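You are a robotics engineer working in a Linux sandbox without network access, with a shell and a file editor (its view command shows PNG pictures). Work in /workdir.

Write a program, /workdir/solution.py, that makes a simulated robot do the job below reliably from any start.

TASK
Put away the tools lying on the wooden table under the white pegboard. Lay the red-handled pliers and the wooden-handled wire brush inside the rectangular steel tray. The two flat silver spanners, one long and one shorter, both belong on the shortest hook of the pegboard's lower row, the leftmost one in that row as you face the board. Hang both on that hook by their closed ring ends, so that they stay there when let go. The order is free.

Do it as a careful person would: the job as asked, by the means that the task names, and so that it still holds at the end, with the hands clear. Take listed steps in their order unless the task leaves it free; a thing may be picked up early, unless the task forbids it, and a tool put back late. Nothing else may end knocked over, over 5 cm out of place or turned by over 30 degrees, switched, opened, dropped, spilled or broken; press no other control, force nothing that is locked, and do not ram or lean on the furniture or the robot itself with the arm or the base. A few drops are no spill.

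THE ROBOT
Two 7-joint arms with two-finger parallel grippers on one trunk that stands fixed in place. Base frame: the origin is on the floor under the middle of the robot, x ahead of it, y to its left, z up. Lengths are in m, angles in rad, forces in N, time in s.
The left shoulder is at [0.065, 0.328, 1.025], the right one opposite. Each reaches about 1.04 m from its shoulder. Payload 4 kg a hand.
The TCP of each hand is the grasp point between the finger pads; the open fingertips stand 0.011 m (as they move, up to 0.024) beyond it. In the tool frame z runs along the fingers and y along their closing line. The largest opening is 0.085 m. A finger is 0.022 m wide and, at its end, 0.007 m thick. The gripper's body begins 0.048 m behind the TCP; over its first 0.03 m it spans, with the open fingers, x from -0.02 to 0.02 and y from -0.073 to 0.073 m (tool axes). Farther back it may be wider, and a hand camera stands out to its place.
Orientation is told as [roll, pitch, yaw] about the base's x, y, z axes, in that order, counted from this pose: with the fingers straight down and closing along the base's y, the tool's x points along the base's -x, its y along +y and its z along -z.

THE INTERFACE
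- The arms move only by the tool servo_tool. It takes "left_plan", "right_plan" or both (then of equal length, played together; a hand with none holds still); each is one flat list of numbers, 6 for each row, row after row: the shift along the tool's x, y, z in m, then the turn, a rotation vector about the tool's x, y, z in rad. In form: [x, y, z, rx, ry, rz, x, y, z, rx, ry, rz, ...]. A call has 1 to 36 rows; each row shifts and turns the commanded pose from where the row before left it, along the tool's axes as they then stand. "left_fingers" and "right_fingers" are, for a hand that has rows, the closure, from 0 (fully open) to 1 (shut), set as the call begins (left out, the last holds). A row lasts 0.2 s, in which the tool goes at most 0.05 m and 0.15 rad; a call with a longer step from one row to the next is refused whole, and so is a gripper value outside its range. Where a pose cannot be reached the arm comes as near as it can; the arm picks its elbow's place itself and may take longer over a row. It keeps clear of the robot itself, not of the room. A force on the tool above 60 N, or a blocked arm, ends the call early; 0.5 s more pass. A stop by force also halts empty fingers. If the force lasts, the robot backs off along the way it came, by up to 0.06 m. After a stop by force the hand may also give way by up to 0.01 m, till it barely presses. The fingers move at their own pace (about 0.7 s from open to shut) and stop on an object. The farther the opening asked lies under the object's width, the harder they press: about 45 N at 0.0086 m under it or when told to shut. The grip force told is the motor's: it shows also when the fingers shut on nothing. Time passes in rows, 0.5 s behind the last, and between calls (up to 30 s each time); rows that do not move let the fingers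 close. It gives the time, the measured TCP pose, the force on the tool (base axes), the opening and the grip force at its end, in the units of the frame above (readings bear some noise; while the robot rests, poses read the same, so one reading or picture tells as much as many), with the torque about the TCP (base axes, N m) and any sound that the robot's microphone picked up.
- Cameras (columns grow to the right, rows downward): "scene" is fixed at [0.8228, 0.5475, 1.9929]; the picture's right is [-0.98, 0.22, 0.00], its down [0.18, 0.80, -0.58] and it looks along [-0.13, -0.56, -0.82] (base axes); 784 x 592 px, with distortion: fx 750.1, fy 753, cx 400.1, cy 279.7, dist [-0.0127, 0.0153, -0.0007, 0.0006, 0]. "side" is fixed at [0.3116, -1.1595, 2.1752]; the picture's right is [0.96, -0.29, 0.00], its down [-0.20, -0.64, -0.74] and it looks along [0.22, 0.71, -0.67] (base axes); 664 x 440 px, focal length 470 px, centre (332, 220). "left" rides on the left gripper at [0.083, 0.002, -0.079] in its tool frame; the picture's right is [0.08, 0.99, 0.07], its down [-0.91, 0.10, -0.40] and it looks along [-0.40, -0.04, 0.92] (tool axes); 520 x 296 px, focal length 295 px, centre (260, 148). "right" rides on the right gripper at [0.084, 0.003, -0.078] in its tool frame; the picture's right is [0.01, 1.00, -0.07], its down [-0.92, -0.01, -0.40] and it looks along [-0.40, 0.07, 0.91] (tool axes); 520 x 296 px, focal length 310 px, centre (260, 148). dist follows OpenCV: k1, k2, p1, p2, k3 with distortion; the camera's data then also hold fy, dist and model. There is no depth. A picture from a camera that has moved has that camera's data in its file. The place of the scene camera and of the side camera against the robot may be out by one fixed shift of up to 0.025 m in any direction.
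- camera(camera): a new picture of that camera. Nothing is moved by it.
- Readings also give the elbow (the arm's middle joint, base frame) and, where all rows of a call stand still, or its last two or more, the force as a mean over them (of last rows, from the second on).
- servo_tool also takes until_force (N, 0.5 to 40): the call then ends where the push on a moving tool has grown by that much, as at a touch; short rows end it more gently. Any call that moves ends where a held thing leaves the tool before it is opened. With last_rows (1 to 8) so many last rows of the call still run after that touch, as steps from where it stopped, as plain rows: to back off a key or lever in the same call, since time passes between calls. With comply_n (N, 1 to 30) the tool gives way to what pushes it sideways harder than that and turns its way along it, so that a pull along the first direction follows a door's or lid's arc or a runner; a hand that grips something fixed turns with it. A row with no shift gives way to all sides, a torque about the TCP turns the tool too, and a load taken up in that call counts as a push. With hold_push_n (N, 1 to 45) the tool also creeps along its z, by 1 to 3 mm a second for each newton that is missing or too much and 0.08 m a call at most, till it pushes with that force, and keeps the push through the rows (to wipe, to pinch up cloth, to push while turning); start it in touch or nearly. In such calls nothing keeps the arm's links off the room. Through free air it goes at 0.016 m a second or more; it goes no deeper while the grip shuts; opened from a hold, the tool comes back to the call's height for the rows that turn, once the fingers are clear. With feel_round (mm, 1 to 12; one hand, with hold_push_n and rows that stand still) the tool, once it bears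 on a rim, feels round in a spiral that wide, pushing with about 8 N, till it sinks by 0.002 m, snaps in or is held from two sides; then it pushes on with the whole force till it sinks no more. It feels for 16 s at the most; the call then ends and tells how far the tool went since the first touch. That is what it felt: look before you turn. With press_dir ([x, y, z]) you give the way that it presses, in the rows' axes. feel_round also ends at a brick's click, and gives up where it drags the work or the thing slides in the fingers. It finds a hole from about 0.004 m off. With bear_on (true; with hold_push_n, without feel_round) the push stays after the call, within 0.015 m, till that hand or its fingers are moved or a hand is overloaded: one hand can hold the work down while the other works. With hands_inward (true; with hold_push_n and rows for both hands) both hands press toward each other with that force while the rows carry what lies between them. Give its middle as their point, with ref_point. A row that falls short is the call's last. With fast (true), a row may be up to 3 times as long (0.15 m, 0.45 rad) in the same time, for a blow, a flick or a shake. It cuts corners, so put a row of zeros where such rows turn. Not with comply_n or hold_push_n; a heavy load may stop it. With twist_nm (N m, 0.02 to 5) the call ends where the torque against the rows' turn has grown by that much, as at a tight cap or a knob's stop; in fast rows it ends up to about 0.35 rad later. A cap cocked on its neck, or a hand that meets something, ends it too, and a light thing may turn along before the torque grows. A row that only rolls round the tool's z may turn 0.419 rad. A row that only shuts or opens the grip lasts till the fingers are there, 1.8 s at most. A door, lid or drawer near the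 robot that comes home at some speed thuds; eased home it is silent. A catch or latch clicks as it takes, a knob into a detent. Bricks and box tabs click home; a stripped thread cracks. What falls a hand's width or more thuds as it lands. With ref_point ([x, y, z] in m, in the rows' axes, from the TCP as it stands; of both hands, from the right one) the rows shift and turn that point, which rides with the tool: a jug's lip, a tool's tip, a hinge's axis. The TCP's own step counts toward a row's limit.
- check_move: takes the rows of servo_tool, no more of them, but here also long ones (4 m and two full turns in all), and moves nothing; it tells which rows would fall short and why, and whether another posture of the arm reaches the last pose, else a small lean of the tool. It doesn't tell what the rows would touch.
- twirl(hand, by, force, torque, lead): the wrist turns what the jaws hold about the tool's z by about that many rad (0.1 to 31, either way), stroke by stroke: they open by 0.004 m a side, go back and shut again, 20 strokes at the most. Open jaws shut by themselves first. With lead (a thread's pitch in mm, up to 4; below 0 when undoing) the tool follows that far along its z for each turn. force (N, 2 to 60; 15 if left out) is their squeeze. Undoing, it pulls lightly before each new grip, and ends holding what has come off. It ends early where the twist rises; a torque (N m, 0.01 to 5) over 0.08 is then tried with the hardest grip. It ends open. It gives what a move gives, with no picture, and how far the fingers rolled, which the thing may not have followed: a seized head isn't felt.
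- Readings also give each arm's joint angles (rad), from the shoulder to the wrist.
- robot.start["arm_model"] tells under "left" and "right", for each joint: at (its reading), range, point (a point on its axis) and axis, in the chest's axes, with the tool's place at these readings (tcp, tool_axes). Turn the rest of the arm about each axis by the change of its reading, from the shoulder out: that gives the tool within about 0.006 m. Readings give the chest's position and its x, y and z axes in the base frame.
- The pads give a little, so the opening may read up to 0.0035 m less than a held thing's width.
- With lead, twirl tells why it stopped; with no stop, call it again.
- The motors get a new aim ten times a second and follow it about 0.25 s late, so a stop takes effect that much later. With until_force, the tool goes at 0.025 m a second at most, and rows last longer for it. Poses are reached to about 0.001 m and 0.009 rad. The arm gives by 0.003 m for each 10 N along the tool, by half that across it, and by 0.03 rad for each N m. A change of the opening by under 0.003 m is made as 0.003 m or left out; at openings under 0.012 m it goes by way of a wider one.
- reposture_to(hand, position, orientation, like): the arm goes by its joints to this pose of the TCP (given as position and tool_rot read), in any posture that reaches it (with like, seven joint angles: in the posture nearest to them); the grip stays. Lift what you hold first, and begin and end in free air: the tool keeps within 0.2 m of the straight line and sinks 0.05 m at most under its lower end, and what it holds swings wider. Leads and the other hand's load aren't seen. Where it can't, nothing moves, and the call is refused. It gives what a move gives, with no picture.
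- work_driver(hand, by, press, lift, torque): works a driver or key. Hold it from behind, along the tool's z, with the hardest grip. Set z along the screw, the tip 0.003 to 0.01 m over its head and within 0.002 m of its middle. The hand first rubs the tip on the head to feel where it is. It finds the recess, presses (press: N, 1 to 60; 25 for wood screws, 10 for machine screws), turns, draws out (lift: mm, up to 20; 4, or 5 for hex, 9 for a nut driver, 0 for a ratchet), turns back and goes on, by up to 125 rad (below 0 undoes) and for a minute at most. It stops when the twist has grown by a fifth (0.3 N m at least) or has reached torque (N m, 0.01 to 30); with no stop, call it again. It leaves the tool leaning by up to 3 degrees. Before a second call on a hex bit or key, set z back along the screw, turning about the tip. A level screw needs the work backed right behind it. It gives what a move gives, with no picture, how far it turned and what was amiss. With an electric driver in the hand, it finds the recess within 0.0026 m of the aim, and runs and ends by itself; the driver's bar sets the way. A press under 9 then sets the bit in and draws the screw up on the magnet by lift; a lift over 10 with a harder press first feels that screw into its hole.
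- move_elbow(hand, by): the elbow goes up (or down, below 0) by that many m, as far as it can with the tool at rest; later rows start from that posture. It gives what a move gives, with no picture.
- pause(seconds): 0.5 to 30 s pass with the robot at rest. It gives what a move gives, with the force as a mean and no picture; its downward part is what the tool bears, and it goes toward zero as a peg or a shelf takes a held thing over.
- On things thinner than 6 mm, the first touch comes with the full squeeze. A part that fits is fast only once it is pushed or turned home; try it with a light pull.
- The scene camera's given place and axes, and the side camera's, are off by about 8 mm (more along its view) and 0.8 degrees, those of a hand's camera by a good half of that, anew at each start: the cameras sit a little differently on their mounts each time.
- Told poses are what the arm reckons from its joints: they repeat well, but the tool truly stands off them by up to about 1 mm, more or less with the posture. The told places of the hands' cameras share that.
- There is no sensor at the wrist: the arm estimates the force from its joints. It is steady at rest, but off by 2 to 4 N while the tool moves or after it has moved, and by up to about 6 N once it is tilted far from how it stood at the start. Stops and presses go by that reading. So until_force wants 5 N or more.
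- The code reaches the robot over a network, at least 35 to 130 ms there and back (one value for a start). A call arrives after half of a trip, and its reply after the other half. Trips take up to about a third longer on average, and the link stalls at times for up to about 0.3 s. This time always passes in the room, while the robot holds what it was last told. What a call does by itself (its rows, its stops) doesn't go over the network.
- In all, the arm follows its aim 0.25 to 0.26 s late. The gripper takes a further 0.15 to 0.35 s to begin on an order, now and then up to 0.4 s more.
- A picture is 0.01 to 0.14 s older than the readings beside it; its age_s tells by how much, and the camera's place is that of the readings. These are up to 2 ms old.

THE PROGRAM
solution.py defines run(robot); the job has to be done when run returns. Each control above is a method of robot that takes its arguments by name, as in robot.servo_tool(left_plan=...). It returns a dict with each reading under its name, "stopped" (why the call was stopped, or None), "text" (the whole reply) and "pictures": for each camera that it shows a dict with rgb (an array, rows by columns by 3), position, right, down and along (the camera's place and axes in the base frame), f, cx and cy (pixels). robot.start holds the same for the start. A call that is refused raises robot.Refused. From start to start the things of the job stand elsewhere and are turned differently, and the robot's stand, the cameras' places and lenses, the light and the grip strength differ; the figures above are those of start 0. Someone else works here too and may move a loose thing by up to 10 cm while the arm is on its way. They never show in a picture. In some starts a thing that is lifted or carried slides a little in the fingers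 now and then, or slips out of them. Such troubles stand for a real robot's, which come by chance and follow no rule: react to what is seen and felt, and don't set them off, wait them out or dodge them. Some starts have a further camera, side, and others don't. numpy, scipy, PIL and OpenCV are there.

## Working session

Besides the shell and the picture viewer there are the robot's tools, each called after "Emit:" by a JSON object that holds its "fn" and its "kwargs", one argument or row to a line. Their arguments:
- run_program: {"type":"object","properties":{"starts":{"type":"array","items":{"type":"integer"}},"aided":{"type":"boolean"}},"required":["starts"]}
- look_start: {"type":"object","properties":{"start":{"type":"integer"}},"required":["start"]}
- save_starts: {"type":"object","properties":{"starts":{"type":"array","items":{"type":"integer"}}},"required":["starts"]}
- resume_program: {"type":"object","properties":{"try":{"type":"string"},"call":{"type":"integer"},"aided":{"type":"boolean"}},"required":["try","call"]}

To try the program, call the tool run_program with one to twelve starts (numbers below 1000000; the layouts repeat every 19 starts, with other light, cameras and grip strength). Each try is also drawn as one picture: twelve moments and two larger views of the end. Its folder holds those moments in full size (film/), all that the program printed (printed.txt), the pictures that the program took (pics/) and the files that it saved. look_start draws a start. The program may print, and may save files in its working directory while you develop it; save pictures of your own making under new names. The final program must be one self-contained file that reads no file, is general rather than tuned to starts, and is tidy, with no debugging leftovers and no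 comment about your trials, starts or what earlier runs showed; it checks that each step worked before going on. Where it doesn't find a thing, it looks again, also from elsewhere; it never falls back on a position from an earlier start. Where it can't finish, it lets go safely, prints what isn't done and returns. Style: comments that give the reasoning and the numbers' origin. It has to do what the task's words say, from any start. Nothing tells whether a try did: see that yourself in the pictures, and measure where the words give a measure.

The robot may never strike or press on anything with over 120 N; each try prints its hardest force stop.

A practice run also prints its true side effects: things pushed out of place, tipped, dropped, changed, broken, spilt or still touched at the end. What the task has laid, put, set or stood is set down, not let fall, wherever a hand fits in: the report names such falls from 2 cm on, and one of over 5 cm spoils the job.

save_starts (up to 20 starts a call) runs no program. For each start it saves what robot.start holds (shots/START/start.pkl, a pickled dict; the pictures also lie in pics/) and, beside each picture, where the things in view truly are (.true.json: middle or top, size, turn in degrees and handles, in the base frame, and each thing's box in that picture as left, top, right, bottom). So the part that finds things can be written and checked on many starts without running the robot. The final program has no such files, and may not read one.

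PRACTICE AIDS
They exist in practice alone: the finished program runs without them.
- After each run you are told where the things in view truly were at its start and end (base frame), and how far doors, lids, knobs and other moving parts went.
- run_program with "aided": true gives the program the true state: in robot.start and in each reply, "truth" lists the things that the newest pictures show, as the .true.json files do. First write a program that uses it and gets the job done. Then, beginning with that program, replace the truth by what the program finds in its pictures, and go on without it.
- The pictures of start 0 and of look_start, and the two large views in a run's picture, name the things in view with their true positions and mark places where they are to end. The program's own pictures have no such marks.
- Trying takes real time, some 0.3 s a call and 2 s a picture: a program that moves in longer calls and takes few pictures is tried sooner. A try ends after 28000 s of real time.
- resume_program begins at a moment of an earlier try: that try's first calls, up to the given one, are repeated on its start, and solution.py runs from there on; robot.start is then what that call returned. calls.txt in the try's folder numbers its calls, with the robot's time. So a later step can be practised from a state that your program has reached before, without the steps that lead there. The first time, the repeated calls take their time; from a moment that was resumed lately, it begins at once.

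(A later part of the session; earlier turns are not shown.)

View /workdir/dev/m_scene_0.png

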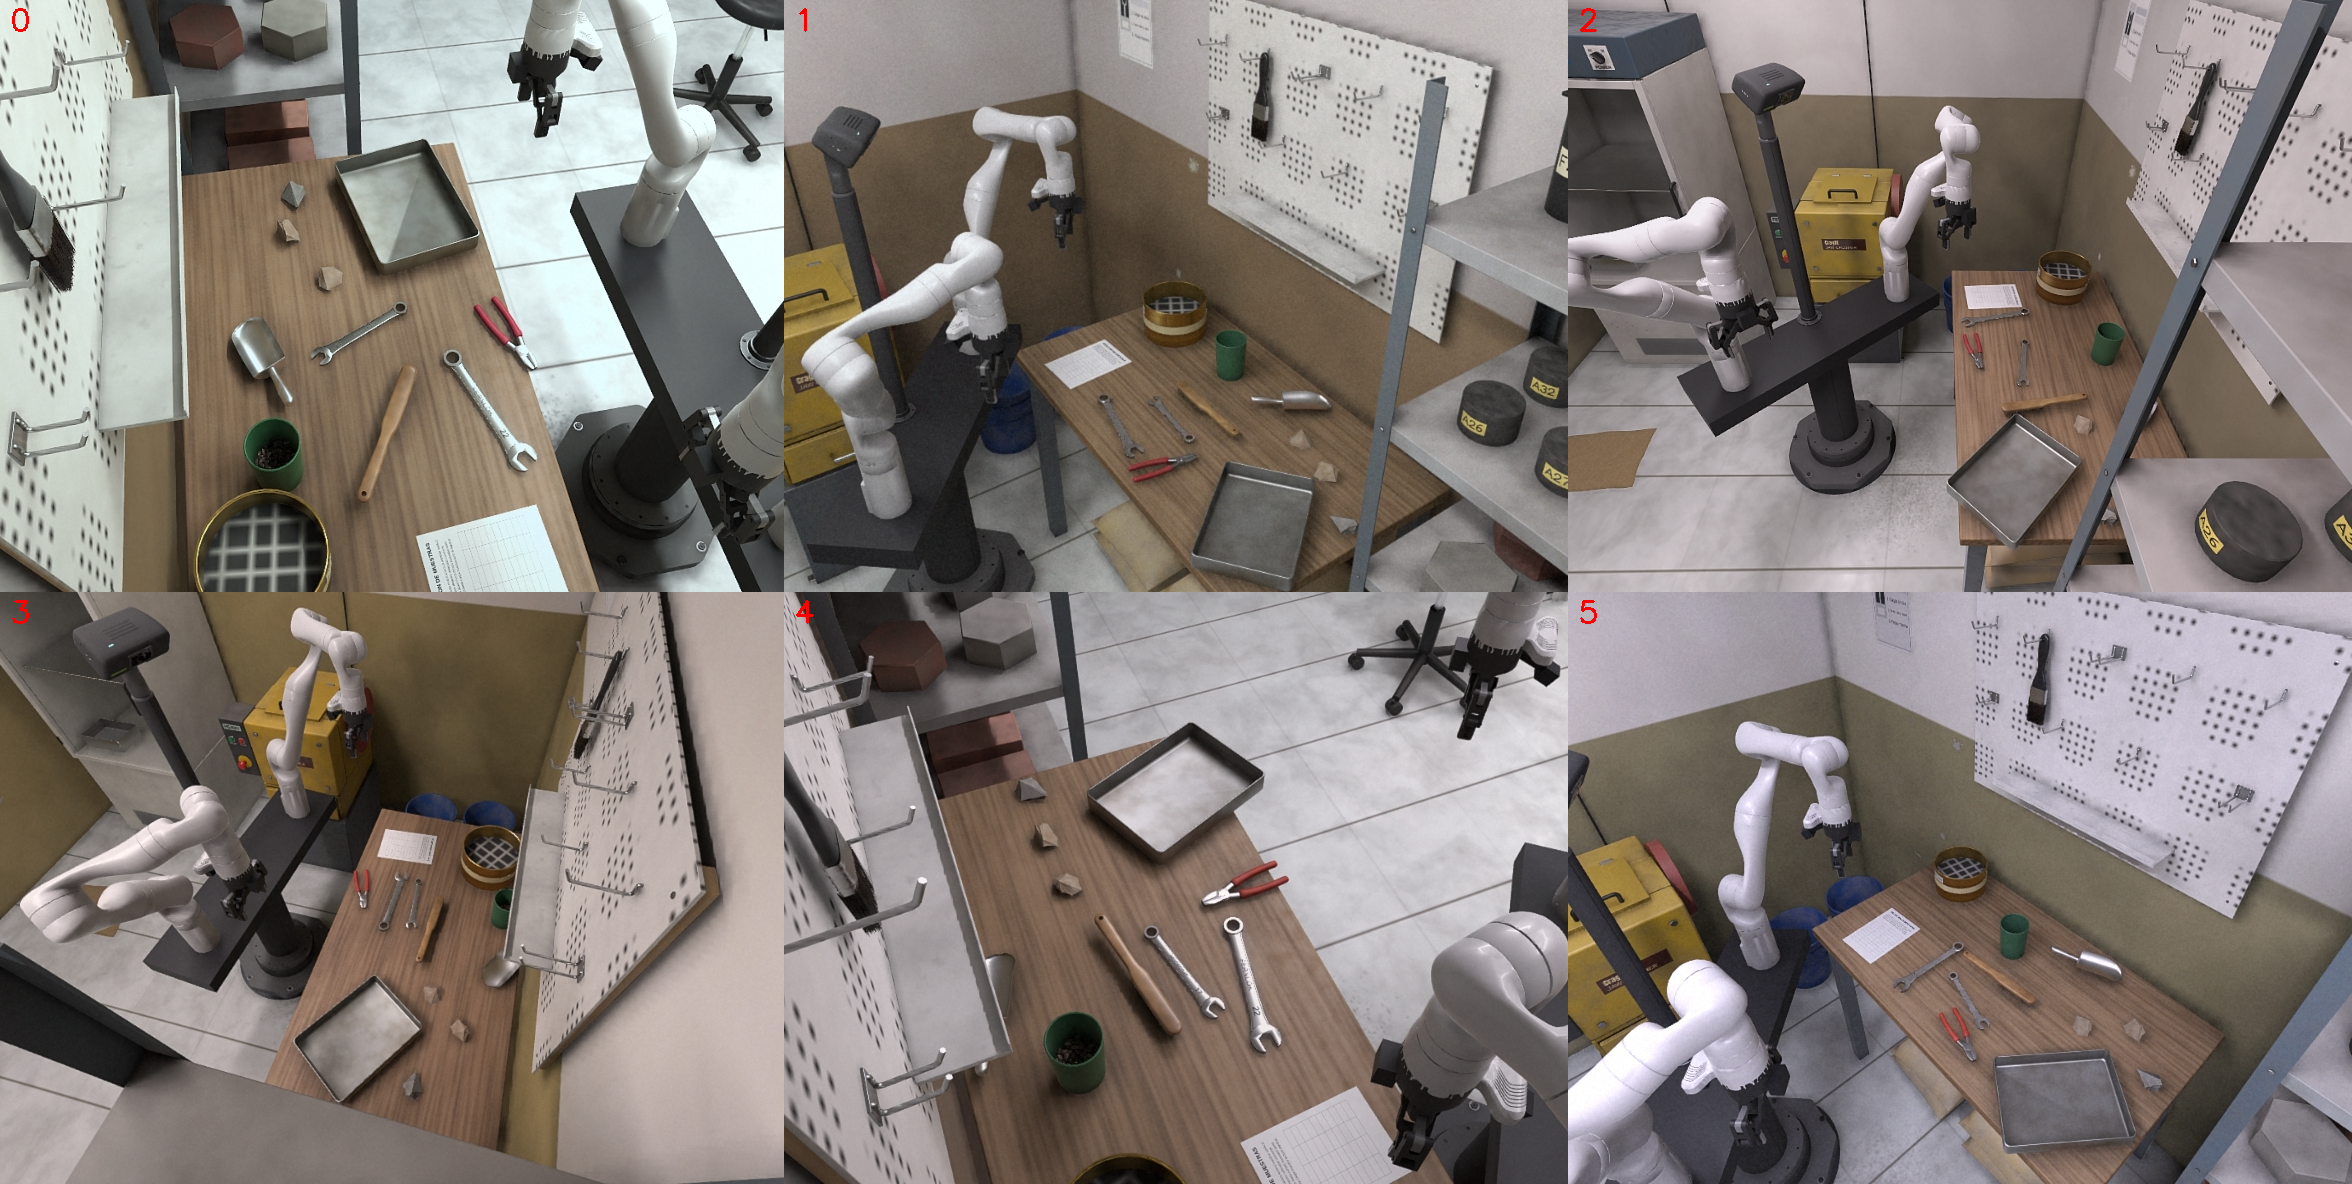

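View /workdir/dev/m_scene_6.png

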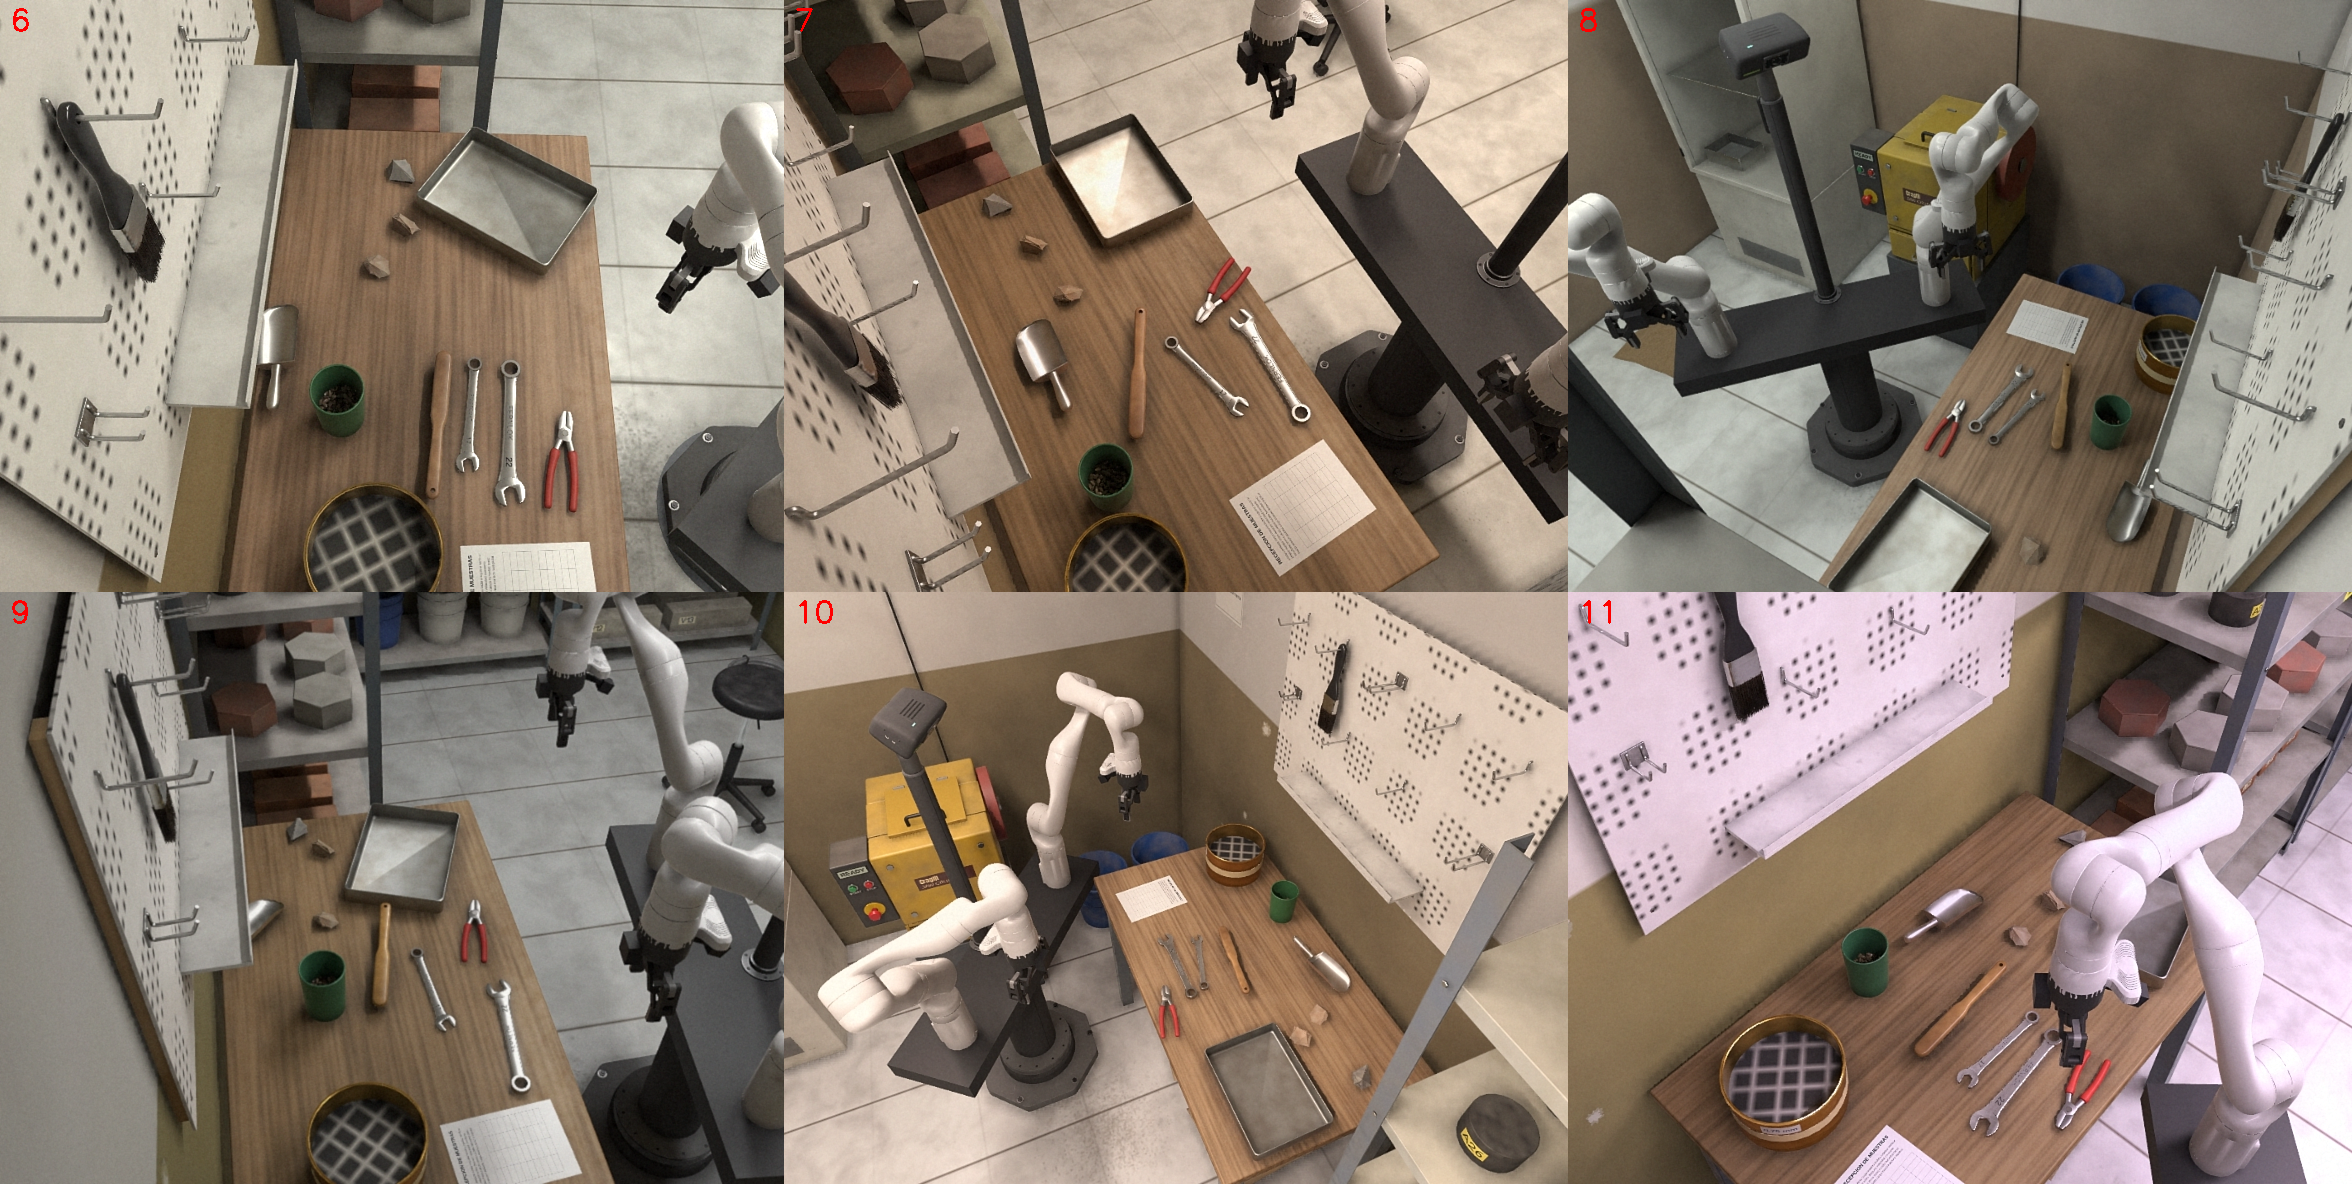

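View /workdir/dev/m_scene_12.png

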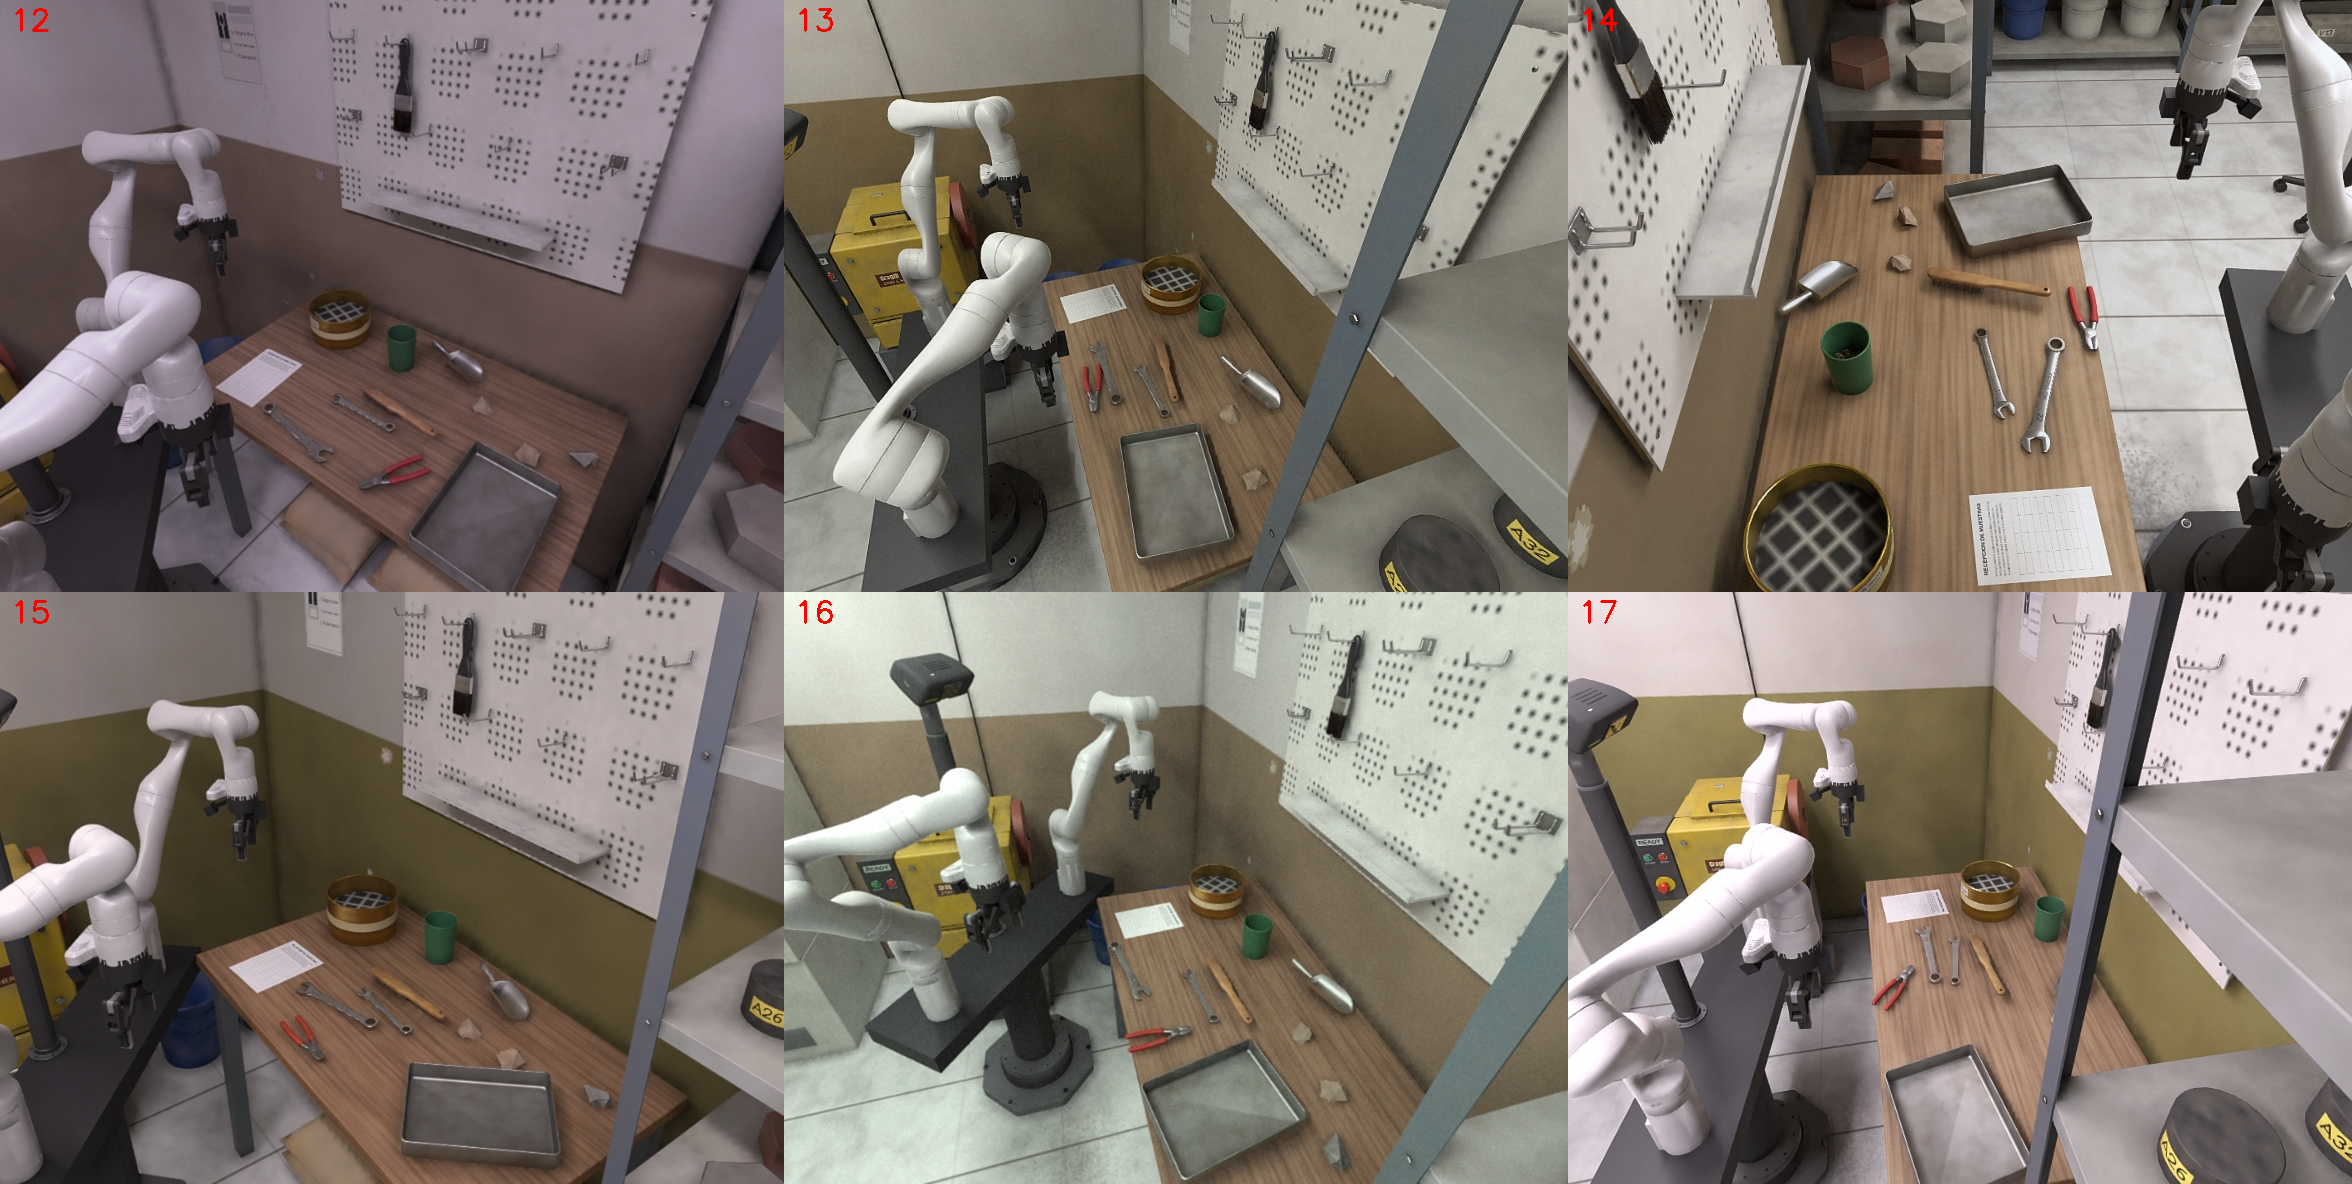

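View /workdir/dev/m_side_0.png

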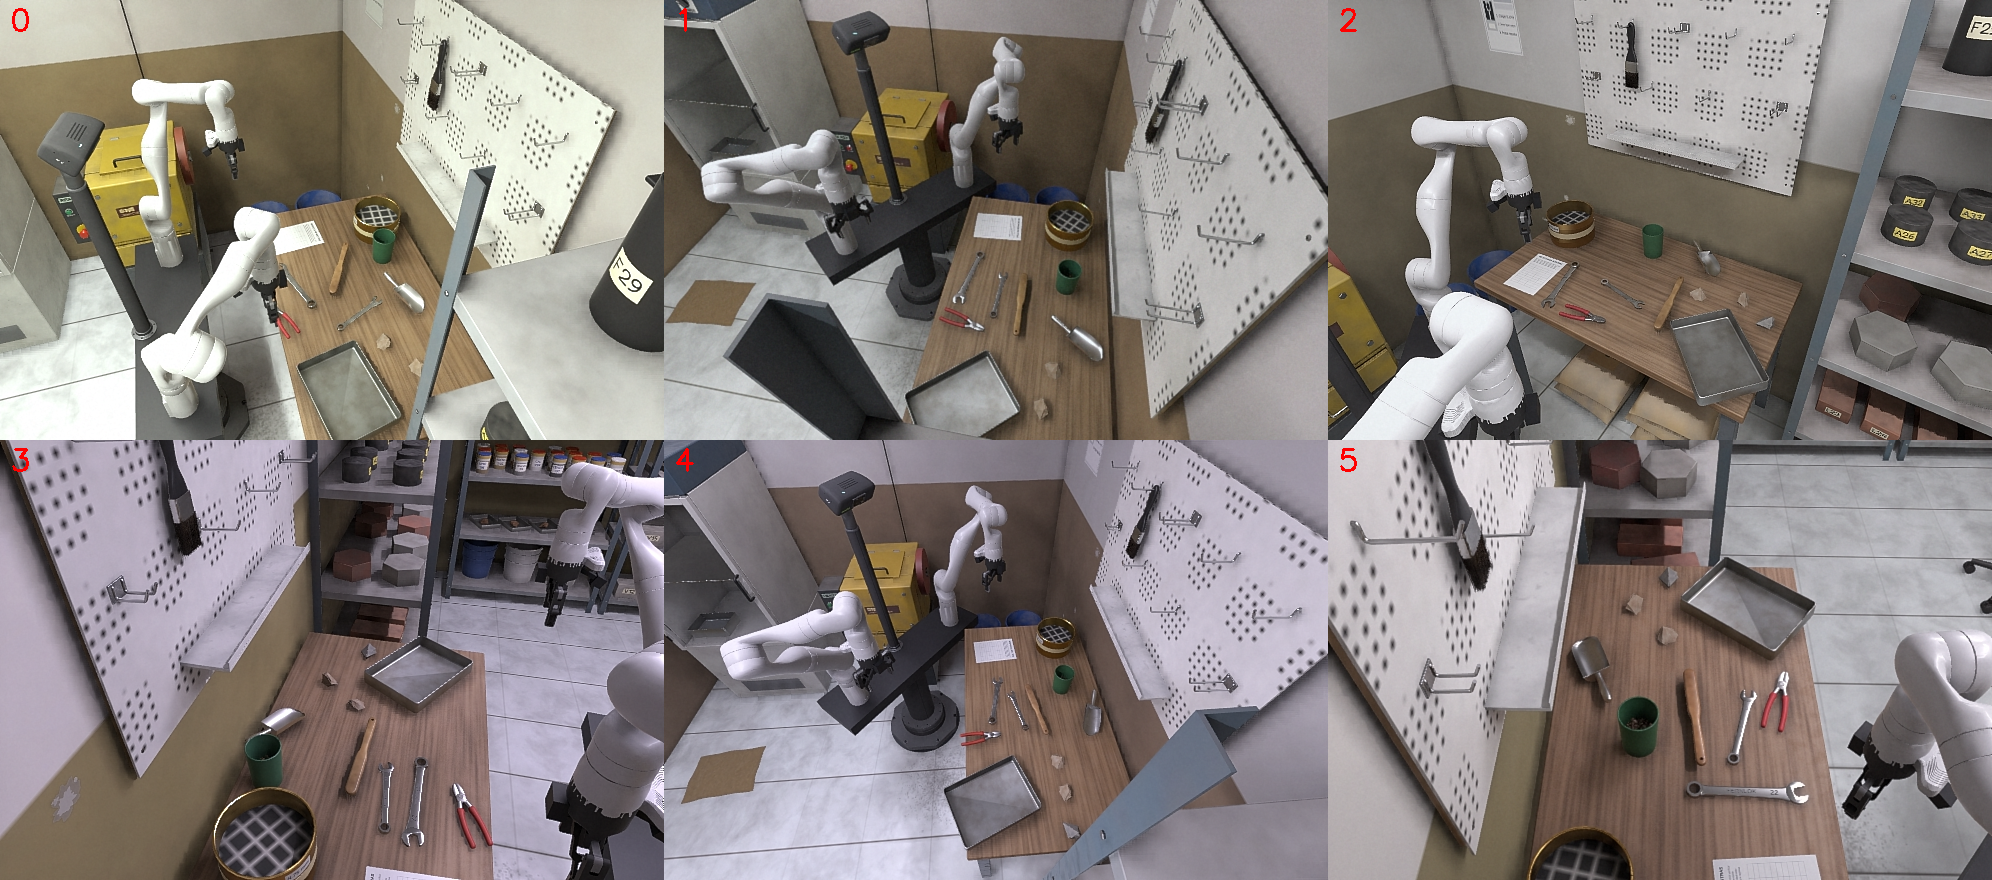

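```bash
cd /workdir; python3 -c "
import json,glob,pickle
for i in range(19):
    seen={}
    for f in glob.glob(f'shots/{i}/pics/*.true.json'):
        for t in json.load(open(f))['things']:
            seen[(t['name'],str(t.get('centre')))]=t
    d=pickle.load(open(f'shots/{i}/start.pkl','rb'))
    print(i, d['left_position'], d['right_position'], d['pictures']['scene']['position'], list(d['pictures']))
    for k in sorted(seen):
        t=seen[k]
        if 'form' in k[0]: continue
        print('   ',t['name'][:12],t.get('centre',t.get('top')),t.get('size'),t.get('yaw'),t.get('tilt',''),t.get('foot_top_z',''))
"
```

```text
0 [0.3735, 0.335, 1.1289] [0.3736, -0.3361, 1.1291] [0.8228 0.5475 1.9929] ['scene', 'right', 'left', 'side']
    bottom left  [1.025, 0.258, 1.423] [0.006, 0.025] -91.0  
    pliers [0.437, -0.12, 0.769] [0.173, 0.04, 0.016] 107.0 1 [0.759, 0.778]
    sample tray [0.558, -0.471, 0.783] [0.3, 0.22, 0.045] 99.0 0 [0.761, 0.806]
    spanner [0.513, 0.017, 0.767] [0.264, 0.051, 0.014] 108.0 1 [0.758, 0.775]
    spanner [0.707, -0.185, 0.765] [0.215, 0.039, 0.011] 23.0 1 [0.759, 0.772]
    wire brush [0.699, 0.032, 0.781] [0.266, 0.03, 0.04] -120.0 0 [0.761, 0.801]
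1 [0.3737, 0.3357, 1.1292] [0.3741, -0.3351, 1.1297] [ 0.8929 -1.6112  2.1593] ['scene', 'right', 'left', 'side']
    bottom left  [0.783, 0.508, 1.427] [0.006, 0.025] -51.0  
    pliers [0.703, -0.184, 0.773] [0.173, 0.04, 0.016] 26.0 1 [0.764, 0.782]
    sample tray [0.928, -0.356, 0.788] [0.3, 0.22, 0.045] 78.0 0 [0.765, 0.81]
    spanner [0.563, -0.033, 0.771] [0.264, 0.051, 0.014] -60.0 1 [0.763, 0.78]
    spanner [0.699, 0.002, 0.77] [0.215, 0.039, 0.011] 126.0 1 [0.763, 0.777]
    wire brush [0.791, 0.027, 0.785] [0.266, 0.03, 0.04] 129.0 0 [0.765, 0.806]
2 [0.3743, 0.3354, 1.1293] [0.3731, -0.3355, 1.1293] [ 1.2216 -0.5403  1.8577] ['scene', 'right', 'left', 'side']
    bottom left  [0.646, 0.905, 1.414] [0.006, 0.025] -43.0  
    pliers [0.495, 0.306, 0.759] [0.173, 0.04, 0.016] -34.0 1 [0.75, 0.768]
    sample tray [0.896, 0.041, 0.774] [0.3, 0.22, 0.045] -88.0 0 [0.751, 0.796]
    spanner [0.432, 0.499, 0.757] [0.264, 0.051, 0.014] -119.0 1 [0.749, 0.766]
    spanner [0.649, 0.393, 0.756] [0.215, 0.039, 0.011] -53.0 1 [0.749, 0.763]
    wire brush [0.808, 0.286, 0.772] [0.266, 0.03, 0.04] -124.0 0 [0.751, 0.792]
3 [0.3745, 0.3357, 1.1295] [0.374, -0.3354, 1.1293] [ 0.9563 -0.7605  2.0231] ['scene', 'right', 'left', 'side']
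    bottom left  [1.006, 0.306, 1.417] [0.006, 0.025] -85.0  
    pliers [0.473, 0.026, 0.762] [0.173, 0.04, 0.016] -63.0 1 [0.753, 0.772]
    sample tray [0.68, -0.464, 0.777] [0.3, 0.22, 0.045] -119.0 0 [0.755, 0.8]
    spanner [0.602, 0.02, 0.76] [0.264, 0.051, 0.014] 94.0 1 [0.752, 0.769]
    spanner [0.679, 0.033, 0.759] [0.215, 0.039, 0.011] -79.0 1 [0.753, 0.766]
    wire brush [0.763, -0.06, 0.775] [0.266, 0.03, 0.04] 91.0 0 [0.755, 0.795]
4 [0.3739, 0.3353, 1.1295] [0.3737, -0.3355, 1.1292] [0.5383 0.7125 1.9698] ['scene', 'right', 'left', 'side']
    bottom left  [0.766, 0.553, 1.42] [0.006, 0.025] -50.0  
    pliers [0.669, -0.172, 0.766] [0.173, 0.04, 0.016] 45.0 1 [0.756, 0.775]
    sample tray [0.854, -0.349, 0.781] [0.3, 0.22, 0.045] -118.0 0 [0.758, 0.803]
    spanner [0.602, 0.026, 0.764] [0.264, 0.051, 0.014] 119.0 1 [0.755, 0.772]
    spanner [0.719, 0.039, 0.763] [0.215, 0.039, 0.011] 144.0 1 [0.756, 0.77]
    wire brush [0.787, 0.081, 0.778] [0.266, 0.03, 0.04] 140.0 0 [0.758, 0.798]
5 [0.3738, 0.3359, 1.129] [0.3739, -0.336, 1.1291] [ 0.7118 -0.7374  1.9576] ['scene', 'right', 'left', 'side']
    bottom left  [0.752, 0.723, 1.42] [0.006, 0.025] -47.0  
    pliers [0.68, 0.048, 0.765] [0.173, 0.04, 0.016] -63.0 1 [0.756, 0.775]
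    sample tray [0.931, -0.13, 0.78] [0.3, 0.22, 0.045] -175.0 0 [0.758, 0.803]
    spanner [0.59, 0.291, 0.763] [0.264, 0.051, 0.014] -137.0 1 [0.755, 0.772]
    spanner [0.706, 0.168, 0.762] [0.215, 0.039, 0.011] -62.0 1 [0.755, 0.769]
    wire brush [0.795, 0.234, 0.778] [0.266, 0.03, 0.04] -41.0 0 [0.758, 0.798]
6 [0.3739, 0.3352, 1.1294] [0.3736, -0.3352, 1.1291] [0.2497 1.0312 2.0906] ['scene', 'right', 'left', 'side']
    bottom left  [0.6, 1.011, 1.42] [0.006, 0.025] -47.0  
    pliers [0.362, 0.512, 0.766] [0.173, 0.04, 0.016] -54.0 1 [0.757, 0.775]
    sample tray [0.794, 0.184, 0.781] [0.3, 0.22, 0.045] -169.0 0 [0.758, 0.803]
    spanner [0.467, 0.54, 0.764] [0.264, 0.051, 0.014] 131.0 1 [0.756, 0.773]
    spanner [0.536, 0.565, 0.763] [0.215, 0.039, 0.011] 129.0 1 [0.756, 0.77]
    wire brush [0.56, 0.623, 0.779] [0.266, 0.03, 0.04] -51.0 0 [0.758, 0.799]
7 [0.3738, 0.3357, 1.1292] [0.3735, -0.3354, 1.1295] [0.9314 0.4514 2.0328] ['scene', 'right', 'left', 'side']
    bottom left  [1.02, 0.274, 1.43] [0.006, 0.025] -87.0  
    pliers [0.518, -0.191, 0.776] [0.173, 0.04, 0.016] 32.0 1 [0.766, 0.785]
    sample tray [0.589, -0.538, 0.79] [0.3, 0.22, 0.045] -86.0 0 [0.768, 0.813]
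    spanner [0.5, 0.001, 0.774] [0.264, 0.051, 0.014] -88.0 1 [0.765, 0.782]
    spanner [0.624, -0.032, 0.773] [0.215, 0.039, 0.011] 109.0 1 [0.766, 0.779]
    wire brush [0.74, -0.083, 0.788] [0.266, 0.03, 0.04] 65.0 0 [0.768, 0.808]
8 [0.3738, 0.3353, 1.129] [0.3733, -0.336, 1.1293] [1.3474 0.0763 2.0435] ['scene', 'right', 'left', 'side']
    bottom left  [0.626, 0.919, 1.423] [0.006, 0.025] -45.0  
    pliers [0.557, 0.242, 0.768] [0.173, 0.04, 0.016] 137.0 1 [0.759, 0.778]
    sample tray [0.858, 0.071, 0.783] [0.3, 0.22, 0.045] -52.0 0 [0.761, 0.806]
    spanner [0.51, 0.393, 0.766] [0.264, 0.051, 0.014] 125.0 1 [0.758, 0.775]
    spanner [0.577, 0.412, 0.765] [0.215, 0.039, 0.011] 121.0 1 [0.759, 0.772]
    wire brush [0.594, 0.53, 0.781] [0.266, 0.03, 0.04] -30.0 0 [0.761, 0.801]
9 [0.3736, 0.336, 1.1287] [0.3736, -0.335, 1.1294] [0.7865 1.0567 2.1106] ['scene', 'right', 'left', 'side']
    bottom left  [0.994, 0.436, 1.43] [0.006, 0.025] -83.0  
    pliers [0.543, -0.107, 0.775] [0.173, 0.04, 0.016] -98.0 1 [0.766, 0.785]
    sample tray [0.685, -0.336, 0.79] [0.3, 0.22, 0.045] -104.0 0 [0.768, 0.813]
    spanner [0.517, 0.159, 0.773] [0.264, 0.051, 0.014] -88.0 1 [0.765, 0.782]
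    spanner [0.658, 0.038, 0.772] [0.215, 0.039, 0.011] 103.0 1 [0.766, 0.779]
    wire brush [0.751, -0.039, 0.788] [0.266, 0.03, 0.04] 84.0 0 [0.768, 0.808]
10 [0.3736, 0.3357, 1.1289] [0.3733, -0.3355, 1.1293] [ 0.9075 -0.976   2.2163] ['scene', 'right', 'left', 'side']
    bottom left  [0.78, 0.579, 1.424] [0.006, 0.025] -52.0  
    pliers [0.62, -0.108, 0.77] [0.173, 0.04, 0.016] 112.0 1 [0.761, 0.779]
    sample tray [0.928, -0.269, 0.785] [0.3, 0.22, 0.045] 129.0 0 [0.762, 0.807]
    spanner [0.594, 0.057, 0.768] [0.264, 0.051, 0.014] 127.0 1 [0.76, 0.777]
    spanner [0.659, 0.09, 0.767] [0.215, 0.039, 0.011] 112.0 1 [0.76, 0.774]
    wire brush [0.76, 0.112, 0.782] [0.266, 0.03, 0.04] 119.0 0 [0.762, 0.803]
11 [0.3738, 0.3351, 1.1295] [0.3729, -0.3353, 1.1292] [0.523  0.2808 2.1139] ['scene', 'right', 'left', 'side']
    bottom left  [0.933, -0.536, 1.427] [0.006, 0.025] -131.0  
    jaw crusher  [0.505, 0.639, 0.935] None None  
    pliers [0.304, -0.433, 0.773] [0.173, 0.04, 0.016] 60.0 1 [0.764, 0.782]
    sample tray [0.14, -0.837, 0.788] [0.3, 0.22, 0.045] -117.0 0 [0.765, 0.81]
    spanner [0.406, -0.45, 0.771] [0.264, 0.051, 0.014] 53.0 1 [0.762, 0.779]
    spanner [0.44, -0.517, 0.77] [0.215, 0.039, 0.011] 46.0 1 [0.763, 0.777]
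    wire brush [0.512, -0.591, 0.785] [0.266, 0.03, 0.04] 51.0 0 [0.765, 0.805]
12 [0.3738, 0.3352, 1.1292] [0.3734, -0.3354, 1.1292] [ 0.5311 -0.8931  1.7553] ['scene', 'right', 'left', 'side']
    bottom left  [0.768, 0.56, 1.431] [0.006, 0.025] -51.0  
    pliers [0.714, -0.147, 0.777] [0.173, 0.04, 0.016] -172.0 1 [0.767, 0.786]
    sample tray [0.885, -0.316, 0.791] [0.3, 0.22, 0.045] 39.0 0 [0.769, 0.814]
    spanner [0.5, 0.042, 0.775] [0.264, 0.051, 0.014] -57.0 1 [0.766, 0.783]
    spanner [0.681, 0.06, 0.774] [0.215, 0.039, 0.011] 129.0 1 [0.767, 0.78]
    wire brush [0.771, 0.026, 0.789] [0.266, 0.03, 0.04] 122.0 0 [0.769, 0.809]
13 [0.3746, 0.3359, 1.1297] [0.3736, -0.3354, 1.1292] [ 0.3929 -0.9547  1.8556] ['scene', 'right', 'left', 'side']
    bottom left  [1.009, 0.288, 1.421] [0.006, 0.025] -89.0  
    pliers [0.479, -0.085, 0.767] [0.173, 0.04, 0.016] -100.0 1 [0.758, 0.776]
    sample tray [0.607, -0.451, 0.782] [0.3, 0.22, 0.045] -97.0 0 [0.759, 0.804]
    spanner [0.538, -0.035, 0.765] [0.264, 0.051, 0.014] 92.0 1 [0.757, 0.774]
    spanner [0.65, -0.144, 0.764] [0.215, 0.039, 0.011] 96.0 1 [0.757, 0.771]
    wire brush [0.712, -0.094, 0.779] [0.266, 0.03, 0.04] 83.0 0 [0.759, 0.8]
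14 [0.3737, 0.3357, 1.1291] [0.3734, -0.3353, 1.1291] [0.6895 0.6547 1.8381] ['scene', 'right', 'left', 'side']
    bottom left  [1.022, 0.216, 1.414] [0.006, 0.025] -84.0  
    pliers [0.489, -0.277, 0.759] [0.173, 0.04, 0.016] 97.0 1 [0.75, 0.769]
    sample tray [0.635, -0.586, 0.774] [0.3, 0.22, 0.045] -159.0 0 [0.752, 0.797]
    spanner [0.564, -0.087, 0.757] [0.264, 0.051, 0.014] 80.0 1 [0.749, 0.766]
    spanner [0.668, -0.128, 0.756] [0.215, 0.039, 0.011] 107.0 1 [0.749, 0.763]
    wire brush [0.689, -0.339, 0.772] [0.266, 0.03, 0.04] -9.0 0 [0.752, 0.792]
15 [0.374, 0.3357, 1.1291] [0.3734, -0.3354, 1.1291] [ 0.8668 -1.2205  1.899 ] ['scene', 'right', 'left', 'side']
    bottom left  [0.753, 0.646, 1.429] [0.006, 0.025] -48.0  
    pliers [0.547, 0.058, 0.775] [0.173, 0.04, 0.016] -52.0 1 [0.766, 0.784]
    sample tray [0.953, -0.138, 0.79] [0.3, 0.22, 0.045] -180.0 0 [0.767, 0.812]
    spanner [0.605, 0.197, 0.773] [0.264, 0.051, 0.014] 146.0 1 [0.765, 0.782]
    spanner [0.725, 0.19, 0.772] [0.215, 0.039, 0.011] 131.0 1 [0.765, 0.779]
    wire brush [0.777, 0.238, 0.787] [0.266, 0.03, 0.04] 136.0 0 [0.767, 0.808]
16 [0.3739, 0.3357, 1.1292] [0.374, -0.3353, 1.1293] [ 0.9687 -0.8642  1.7374] ['scene', 'right', 'left', 'side']
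    bottom left  [0.781, 0.515, 1.425] [0.006, 0.025] -52.0  
    pliers [0.672, -0.197, 0.77] [0.173, 0.04, 0.016] 38.0 1 [0.761, 0.78]
    sample tray [0.872, -0.312, 0.785] [0.3, 0.22, 0.045] 49.0 0 [0.763, 0.808]
    sieve with p [0.61, 0.433, 0.82] [0.193, 0.193, 0.114] -111.0 0 [0.763, 0.877]
    spanner [0.475, -0.004, 0.768] [0.264, 0.051, 0.014] -41.0 1 [0.76, 0.777]
    spanner [0.714, -0.012, 0.767] [0.215, 0.039, 0.011] 133.0 1 [0.76, 0.774]
    wire brush [0.783, 0.023, 0.783] [0.266, 0.03, 0.04] 132.0 0 [0.763, 0.803]
17 [0.3738, 0.3354, 1.1293] [0.3733, -0.3358, 1.129] [ 0.5778 -0.9813  1.8098] ['scene', 'right', 'left', 'side']
    bottom left  [0.992, 0.466, 1.432] [0.006, 0.025] -83.0  
    pliers [0.506, 0.036, 0.778] [0.173, 0.04, 0.016] 59.0 1 [0.768, 0.787]
    sample tray [0.63, -0.367, 0.792] [0.3, 0.22, 0.045] -72.0 0 [0.77, 0.815]
    spanner [0.593, 0.176, 0.776] [0.264, 0.051, 0.014] 98.0 1 [0.767, 0.784]
    spanner [0.671, 0.143, 0.774] [0.215, 0.039, 0.011] 86.0 1 [0.768, 0.781]
    wire brush [0.758, 0.1, 0.79] [0.266, 0.03, 0.04] 102.0 0 [0.77, 0.81]
18 [0.3739, 0.3351, 1.1295] [0.3735, -0.3353, 1.129] [ 0.4873 -0.7719  1.9216] ['scene', 'right', 'left', 'side']
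    bottom left  [1.0, 0.409, 1.415] [0.006, 0.025] -86.0  
    pliers [0.514, -0.12, 0.761] [0.173, 0.04, 0.016] -2.0 1 [0.752, 0.77]
    sample tray [0.615, -0.321, 0.776] [0.3, 0.22, 0.045] -173.0 0 [0.753, 0.798]
    spanner [0.568, 0.101, 0.759] [0.264, 0.051, 0.014] 91.0 1 [0.751, 0.768]
    spanner [0.675, -0.061, 0.758] [0.215, 0.039, 0.011] 106.0 1 [0.751, 0.765]
    wire brush [0.735, 0.036, 0.773] [0.266, 0.03, 0.04] 108.0 0 [0.753, 0.793]
```

```bash
cd /workdir; cat > dev/util.py <<'E'
import json,glob,pickle,cv2,numpy as np
def load(i):
    d=pickle.load(open(f'/workdir/shots/{i}/start.pkl','rb'))
    seen={}
    for f in glob.glob(f'/workdir/shots/{i}/pics/*.true.json'):
        for t in json.load(open(f))['things']:
            n=t['name']
            if n=='spanner': n='long' if t['size'][0]>0.24 else 'short'
            if 'hook' in n: n='hook'
            n={'sample tray':'tray','wire brush':'brush'}.get(n,n)
            seen[n]=t
    return d,seen
def proj(c,P):
    P=np.atleast_2d(P)-np.array(c['position'])
    x=P@np.array(c['right']);y=P@np.array(c['down']);z=P@np.array(c['along'])
    x=x/z;y=y/z
    if 'dist' in c:
        k1,k2,p1,p2,k3=c['dist'];r=x*x+y*y
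        g=1+k1*r+k2*r*r+k3*r**3
        x,y=x*g+2*p1*x*y+p2*(r+2*x*x),y*g+p1*(r+2*y*y)+2*p2*x*y
    return np.c_[c['f']*x+c['cx'],c.get('fy',c['f'])*y+c['cy']]
E
cd dev; python3 -c "
from util import *
tiles=[]
for i,cam in ((0,'scene'),(4,'scene'),(6,'scene'),(7,'scene'),(11,'scene'),(14,'scene'),(3,'side'),(5,'side')):
    d,t=load(i);c=d['pictures'][cam]
    u=proj(c,t['hook']['top'])[0]
    S=4
    M=np.array([[S,0,200-S*u[0]],[0,S,200-S*u[1]]])
    im=cv2.warpAffine(c['rgb'][...,::-1].copy(),M,(400,400),flags=cv2.INTER_CUBIC)
    cv2.circle(im,(200,200),3,(0,0,255),1)
    tiles.append(im)
cv2.imwrite('a.png',np.vstack([np.hstack(tiles[:4]),np.hstack(tiles[4:])]))
for i in range(19):
    d,t=load(i)
    print(i,[(k,v['rgb'].shape[:2],v['f'],v.get('model'), np.round(v['dist'],3).tolist() if 'dist' in v else None) for k,v in d['pictures'].items()])
"
```

```text
0 [('scene', (592, 784), 750.1, 'radial', [-0.013, 0.015, -0.001, 0.001, 0.0]), ('right', (296, 520), 309.8, None, None), ('left', (296, 520), 294.8, None, None), ('side', (440, 664), 469.6, None, None)]
1 [('scene', (592, 784), 797.9, 'radial', [-0.007, -0.006, -0.0, -0.001, 0.0]), ('right', (296, 520), 282.7, None, None), ('left', (296, 520), 291.6, None, None), ('side', (440, 664), 369.2, None, None)]
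2 [('scene', (592, 784), 457.9, 'radial', [0.01, 0.001, -0.002, 0.001, 0.0]), ('right', (296, 520), 253.2, None, None), ('left', (296, 520), 264.4, None, None), ('side', (440, 664), 418.7, None, None)]
3 [('scene', (592, 784), 433.6, 'radial', [0.012, 0.01, 0.0, 0.002, 0.0]), ('right', (296, 520), 294.1, None, None), ('left', (296, 520), 302.6, None, None), ('side', (440, 664), 472.9, None, None)]
4 [('scene', (592, 784), 797.9, 'radial', [0.003, 0.011, 0.001, -0.0, 0.0]), ('right', (296, 520), 246.6, None, None), ('left', (296, 520), 307.1, None, None), ('side', (440, 664), 312.6, None, None)]
5 [('scene', (592, 784), 507.1, 'radial', [-0.004, 0.008, 0.001, -0.001, 0.0]), ('right', (296, 520), 253.1, None, None), ('left', (296, 520), 245.6, None, None), ('side', (440, 664), 604.4, None, None)]
6 [('scene', (592, 784), 805.8, 'radial', [-0.009, -0.001, 0.0, 0.001, 0.0]), ('right', (296, 520), 307.3, None, None), ('left', (296, 520), 301.2, None, None), ('side', (440, 664), 532.0, None, None)]
7 [('scene', (592, 784), 698.3, 'radial', [0.033, -0.006, -0.002, 0.002, 0.0]), ('right', (296, 520), 256.4, None, None), ('left', (296, 520), 255.2, None, None), ('side', (440, 664), 337.1, None, None)]
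8 [('scene', (592, 784), 577.0, 'radial', [-0.016, 0.012, 0.001, -0.0, 0.0]), ('right', (296, 520), 295.9, None, None), ('left', (296, 520), 245.9, None, None), ('side', (440, 664), 348.9, None, None)]
9 [('scene', (592, 784), 830.3, 'radial', [-0.017, 0.016, 0.001, -0.001, 0.0]), ('right', (296, 520), 277.7, None, None), ('left', (296, 520), 246.0, None, None), ('side', (440, 664), 373.4, None, None)]
10 [('scene', (592, 784), 572.2, 'radial', [0.045, -0.02, -0.003, -0.0, 0.0]), ('right', (296, 520), 274.8, None, None), ('left', (296, 520), 267.6, None, None), ('side', (440, 664), 380.3, None, None)]
11 [('scene', (592, 784), 803.0, 'radial', [-0.022, 0.008, -0.002, -0.0, 0.0]), ('right', (296, 520), 294.9, None, None), ('left', (296, 520), 253.5, None, None), ('side', (440, 664), 387.7, None, None)]
12 [('scene', (592, 784), 485.1, 'radial', [0.041, 0.002, 0.001, 0.001, 0.0]), ('right', (296, 520), 298.0, None, None), ('left', (296, 520), 257.2, None, None), ('side', (440, 664), 586.2, None, None)]
13 [('scene', (592, 784), 455.8, 'radial', [0.002, 0.012, 0.0, 0.002, 0.0]), ('right', (296, 520), 278.2, None, None), ('left', (296, 520), 283.2, None, None), ('side', (440, 664), 604.4, None, None)]
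14 [('scene', (592, 784), 678.1, 'radial', [0.047, -0.032, -0.002, 0.001, 0.0]), ('right', (296, 520), 252.2, None, None), ('left', (296, 520), 266.0, None, None), ('side', (440, 664), 337.6, None, None)]
15 [('scene', (592, 784), 723.2, 'radial', [0.003, -0.017, -0.0, 0.0, 0.0]), ('right', (296, 520), 298.8, None, None), ('left', (296, 520), 274.8, None, None), ('side', (440, 664), 604.4, None, None)]
16 [('scene', (592, 784), 444.2, 'radial', [0.007, 0.009, -0.002, -0.001, 0.0]), ('right', (296, 520), 257.6, None, None), ('left', (296, 520), 301.6, None, None), ('side', (440, 664), 469.8, None, None)]
17 [('scene', (592, 784), 502.1, 'radial', [0.032, 0.007, 0.001, -0.0, 0.0]), ('right', (296, 520), 264.3, None, None), ('left', (296, 520), 280.4, None, None), ('side', (440, 664), 604.4, None, None)]
18 [('scene', (592, 784), 470.8, 'radial', [0.03, -0.011, 0.0, -0.001, 0.0]), ('right', (296, 520), 299.5, None, None), ('left', (296, 520), 267.5, None, None), ('side', (440, 664), 604.4, None, None)]
```

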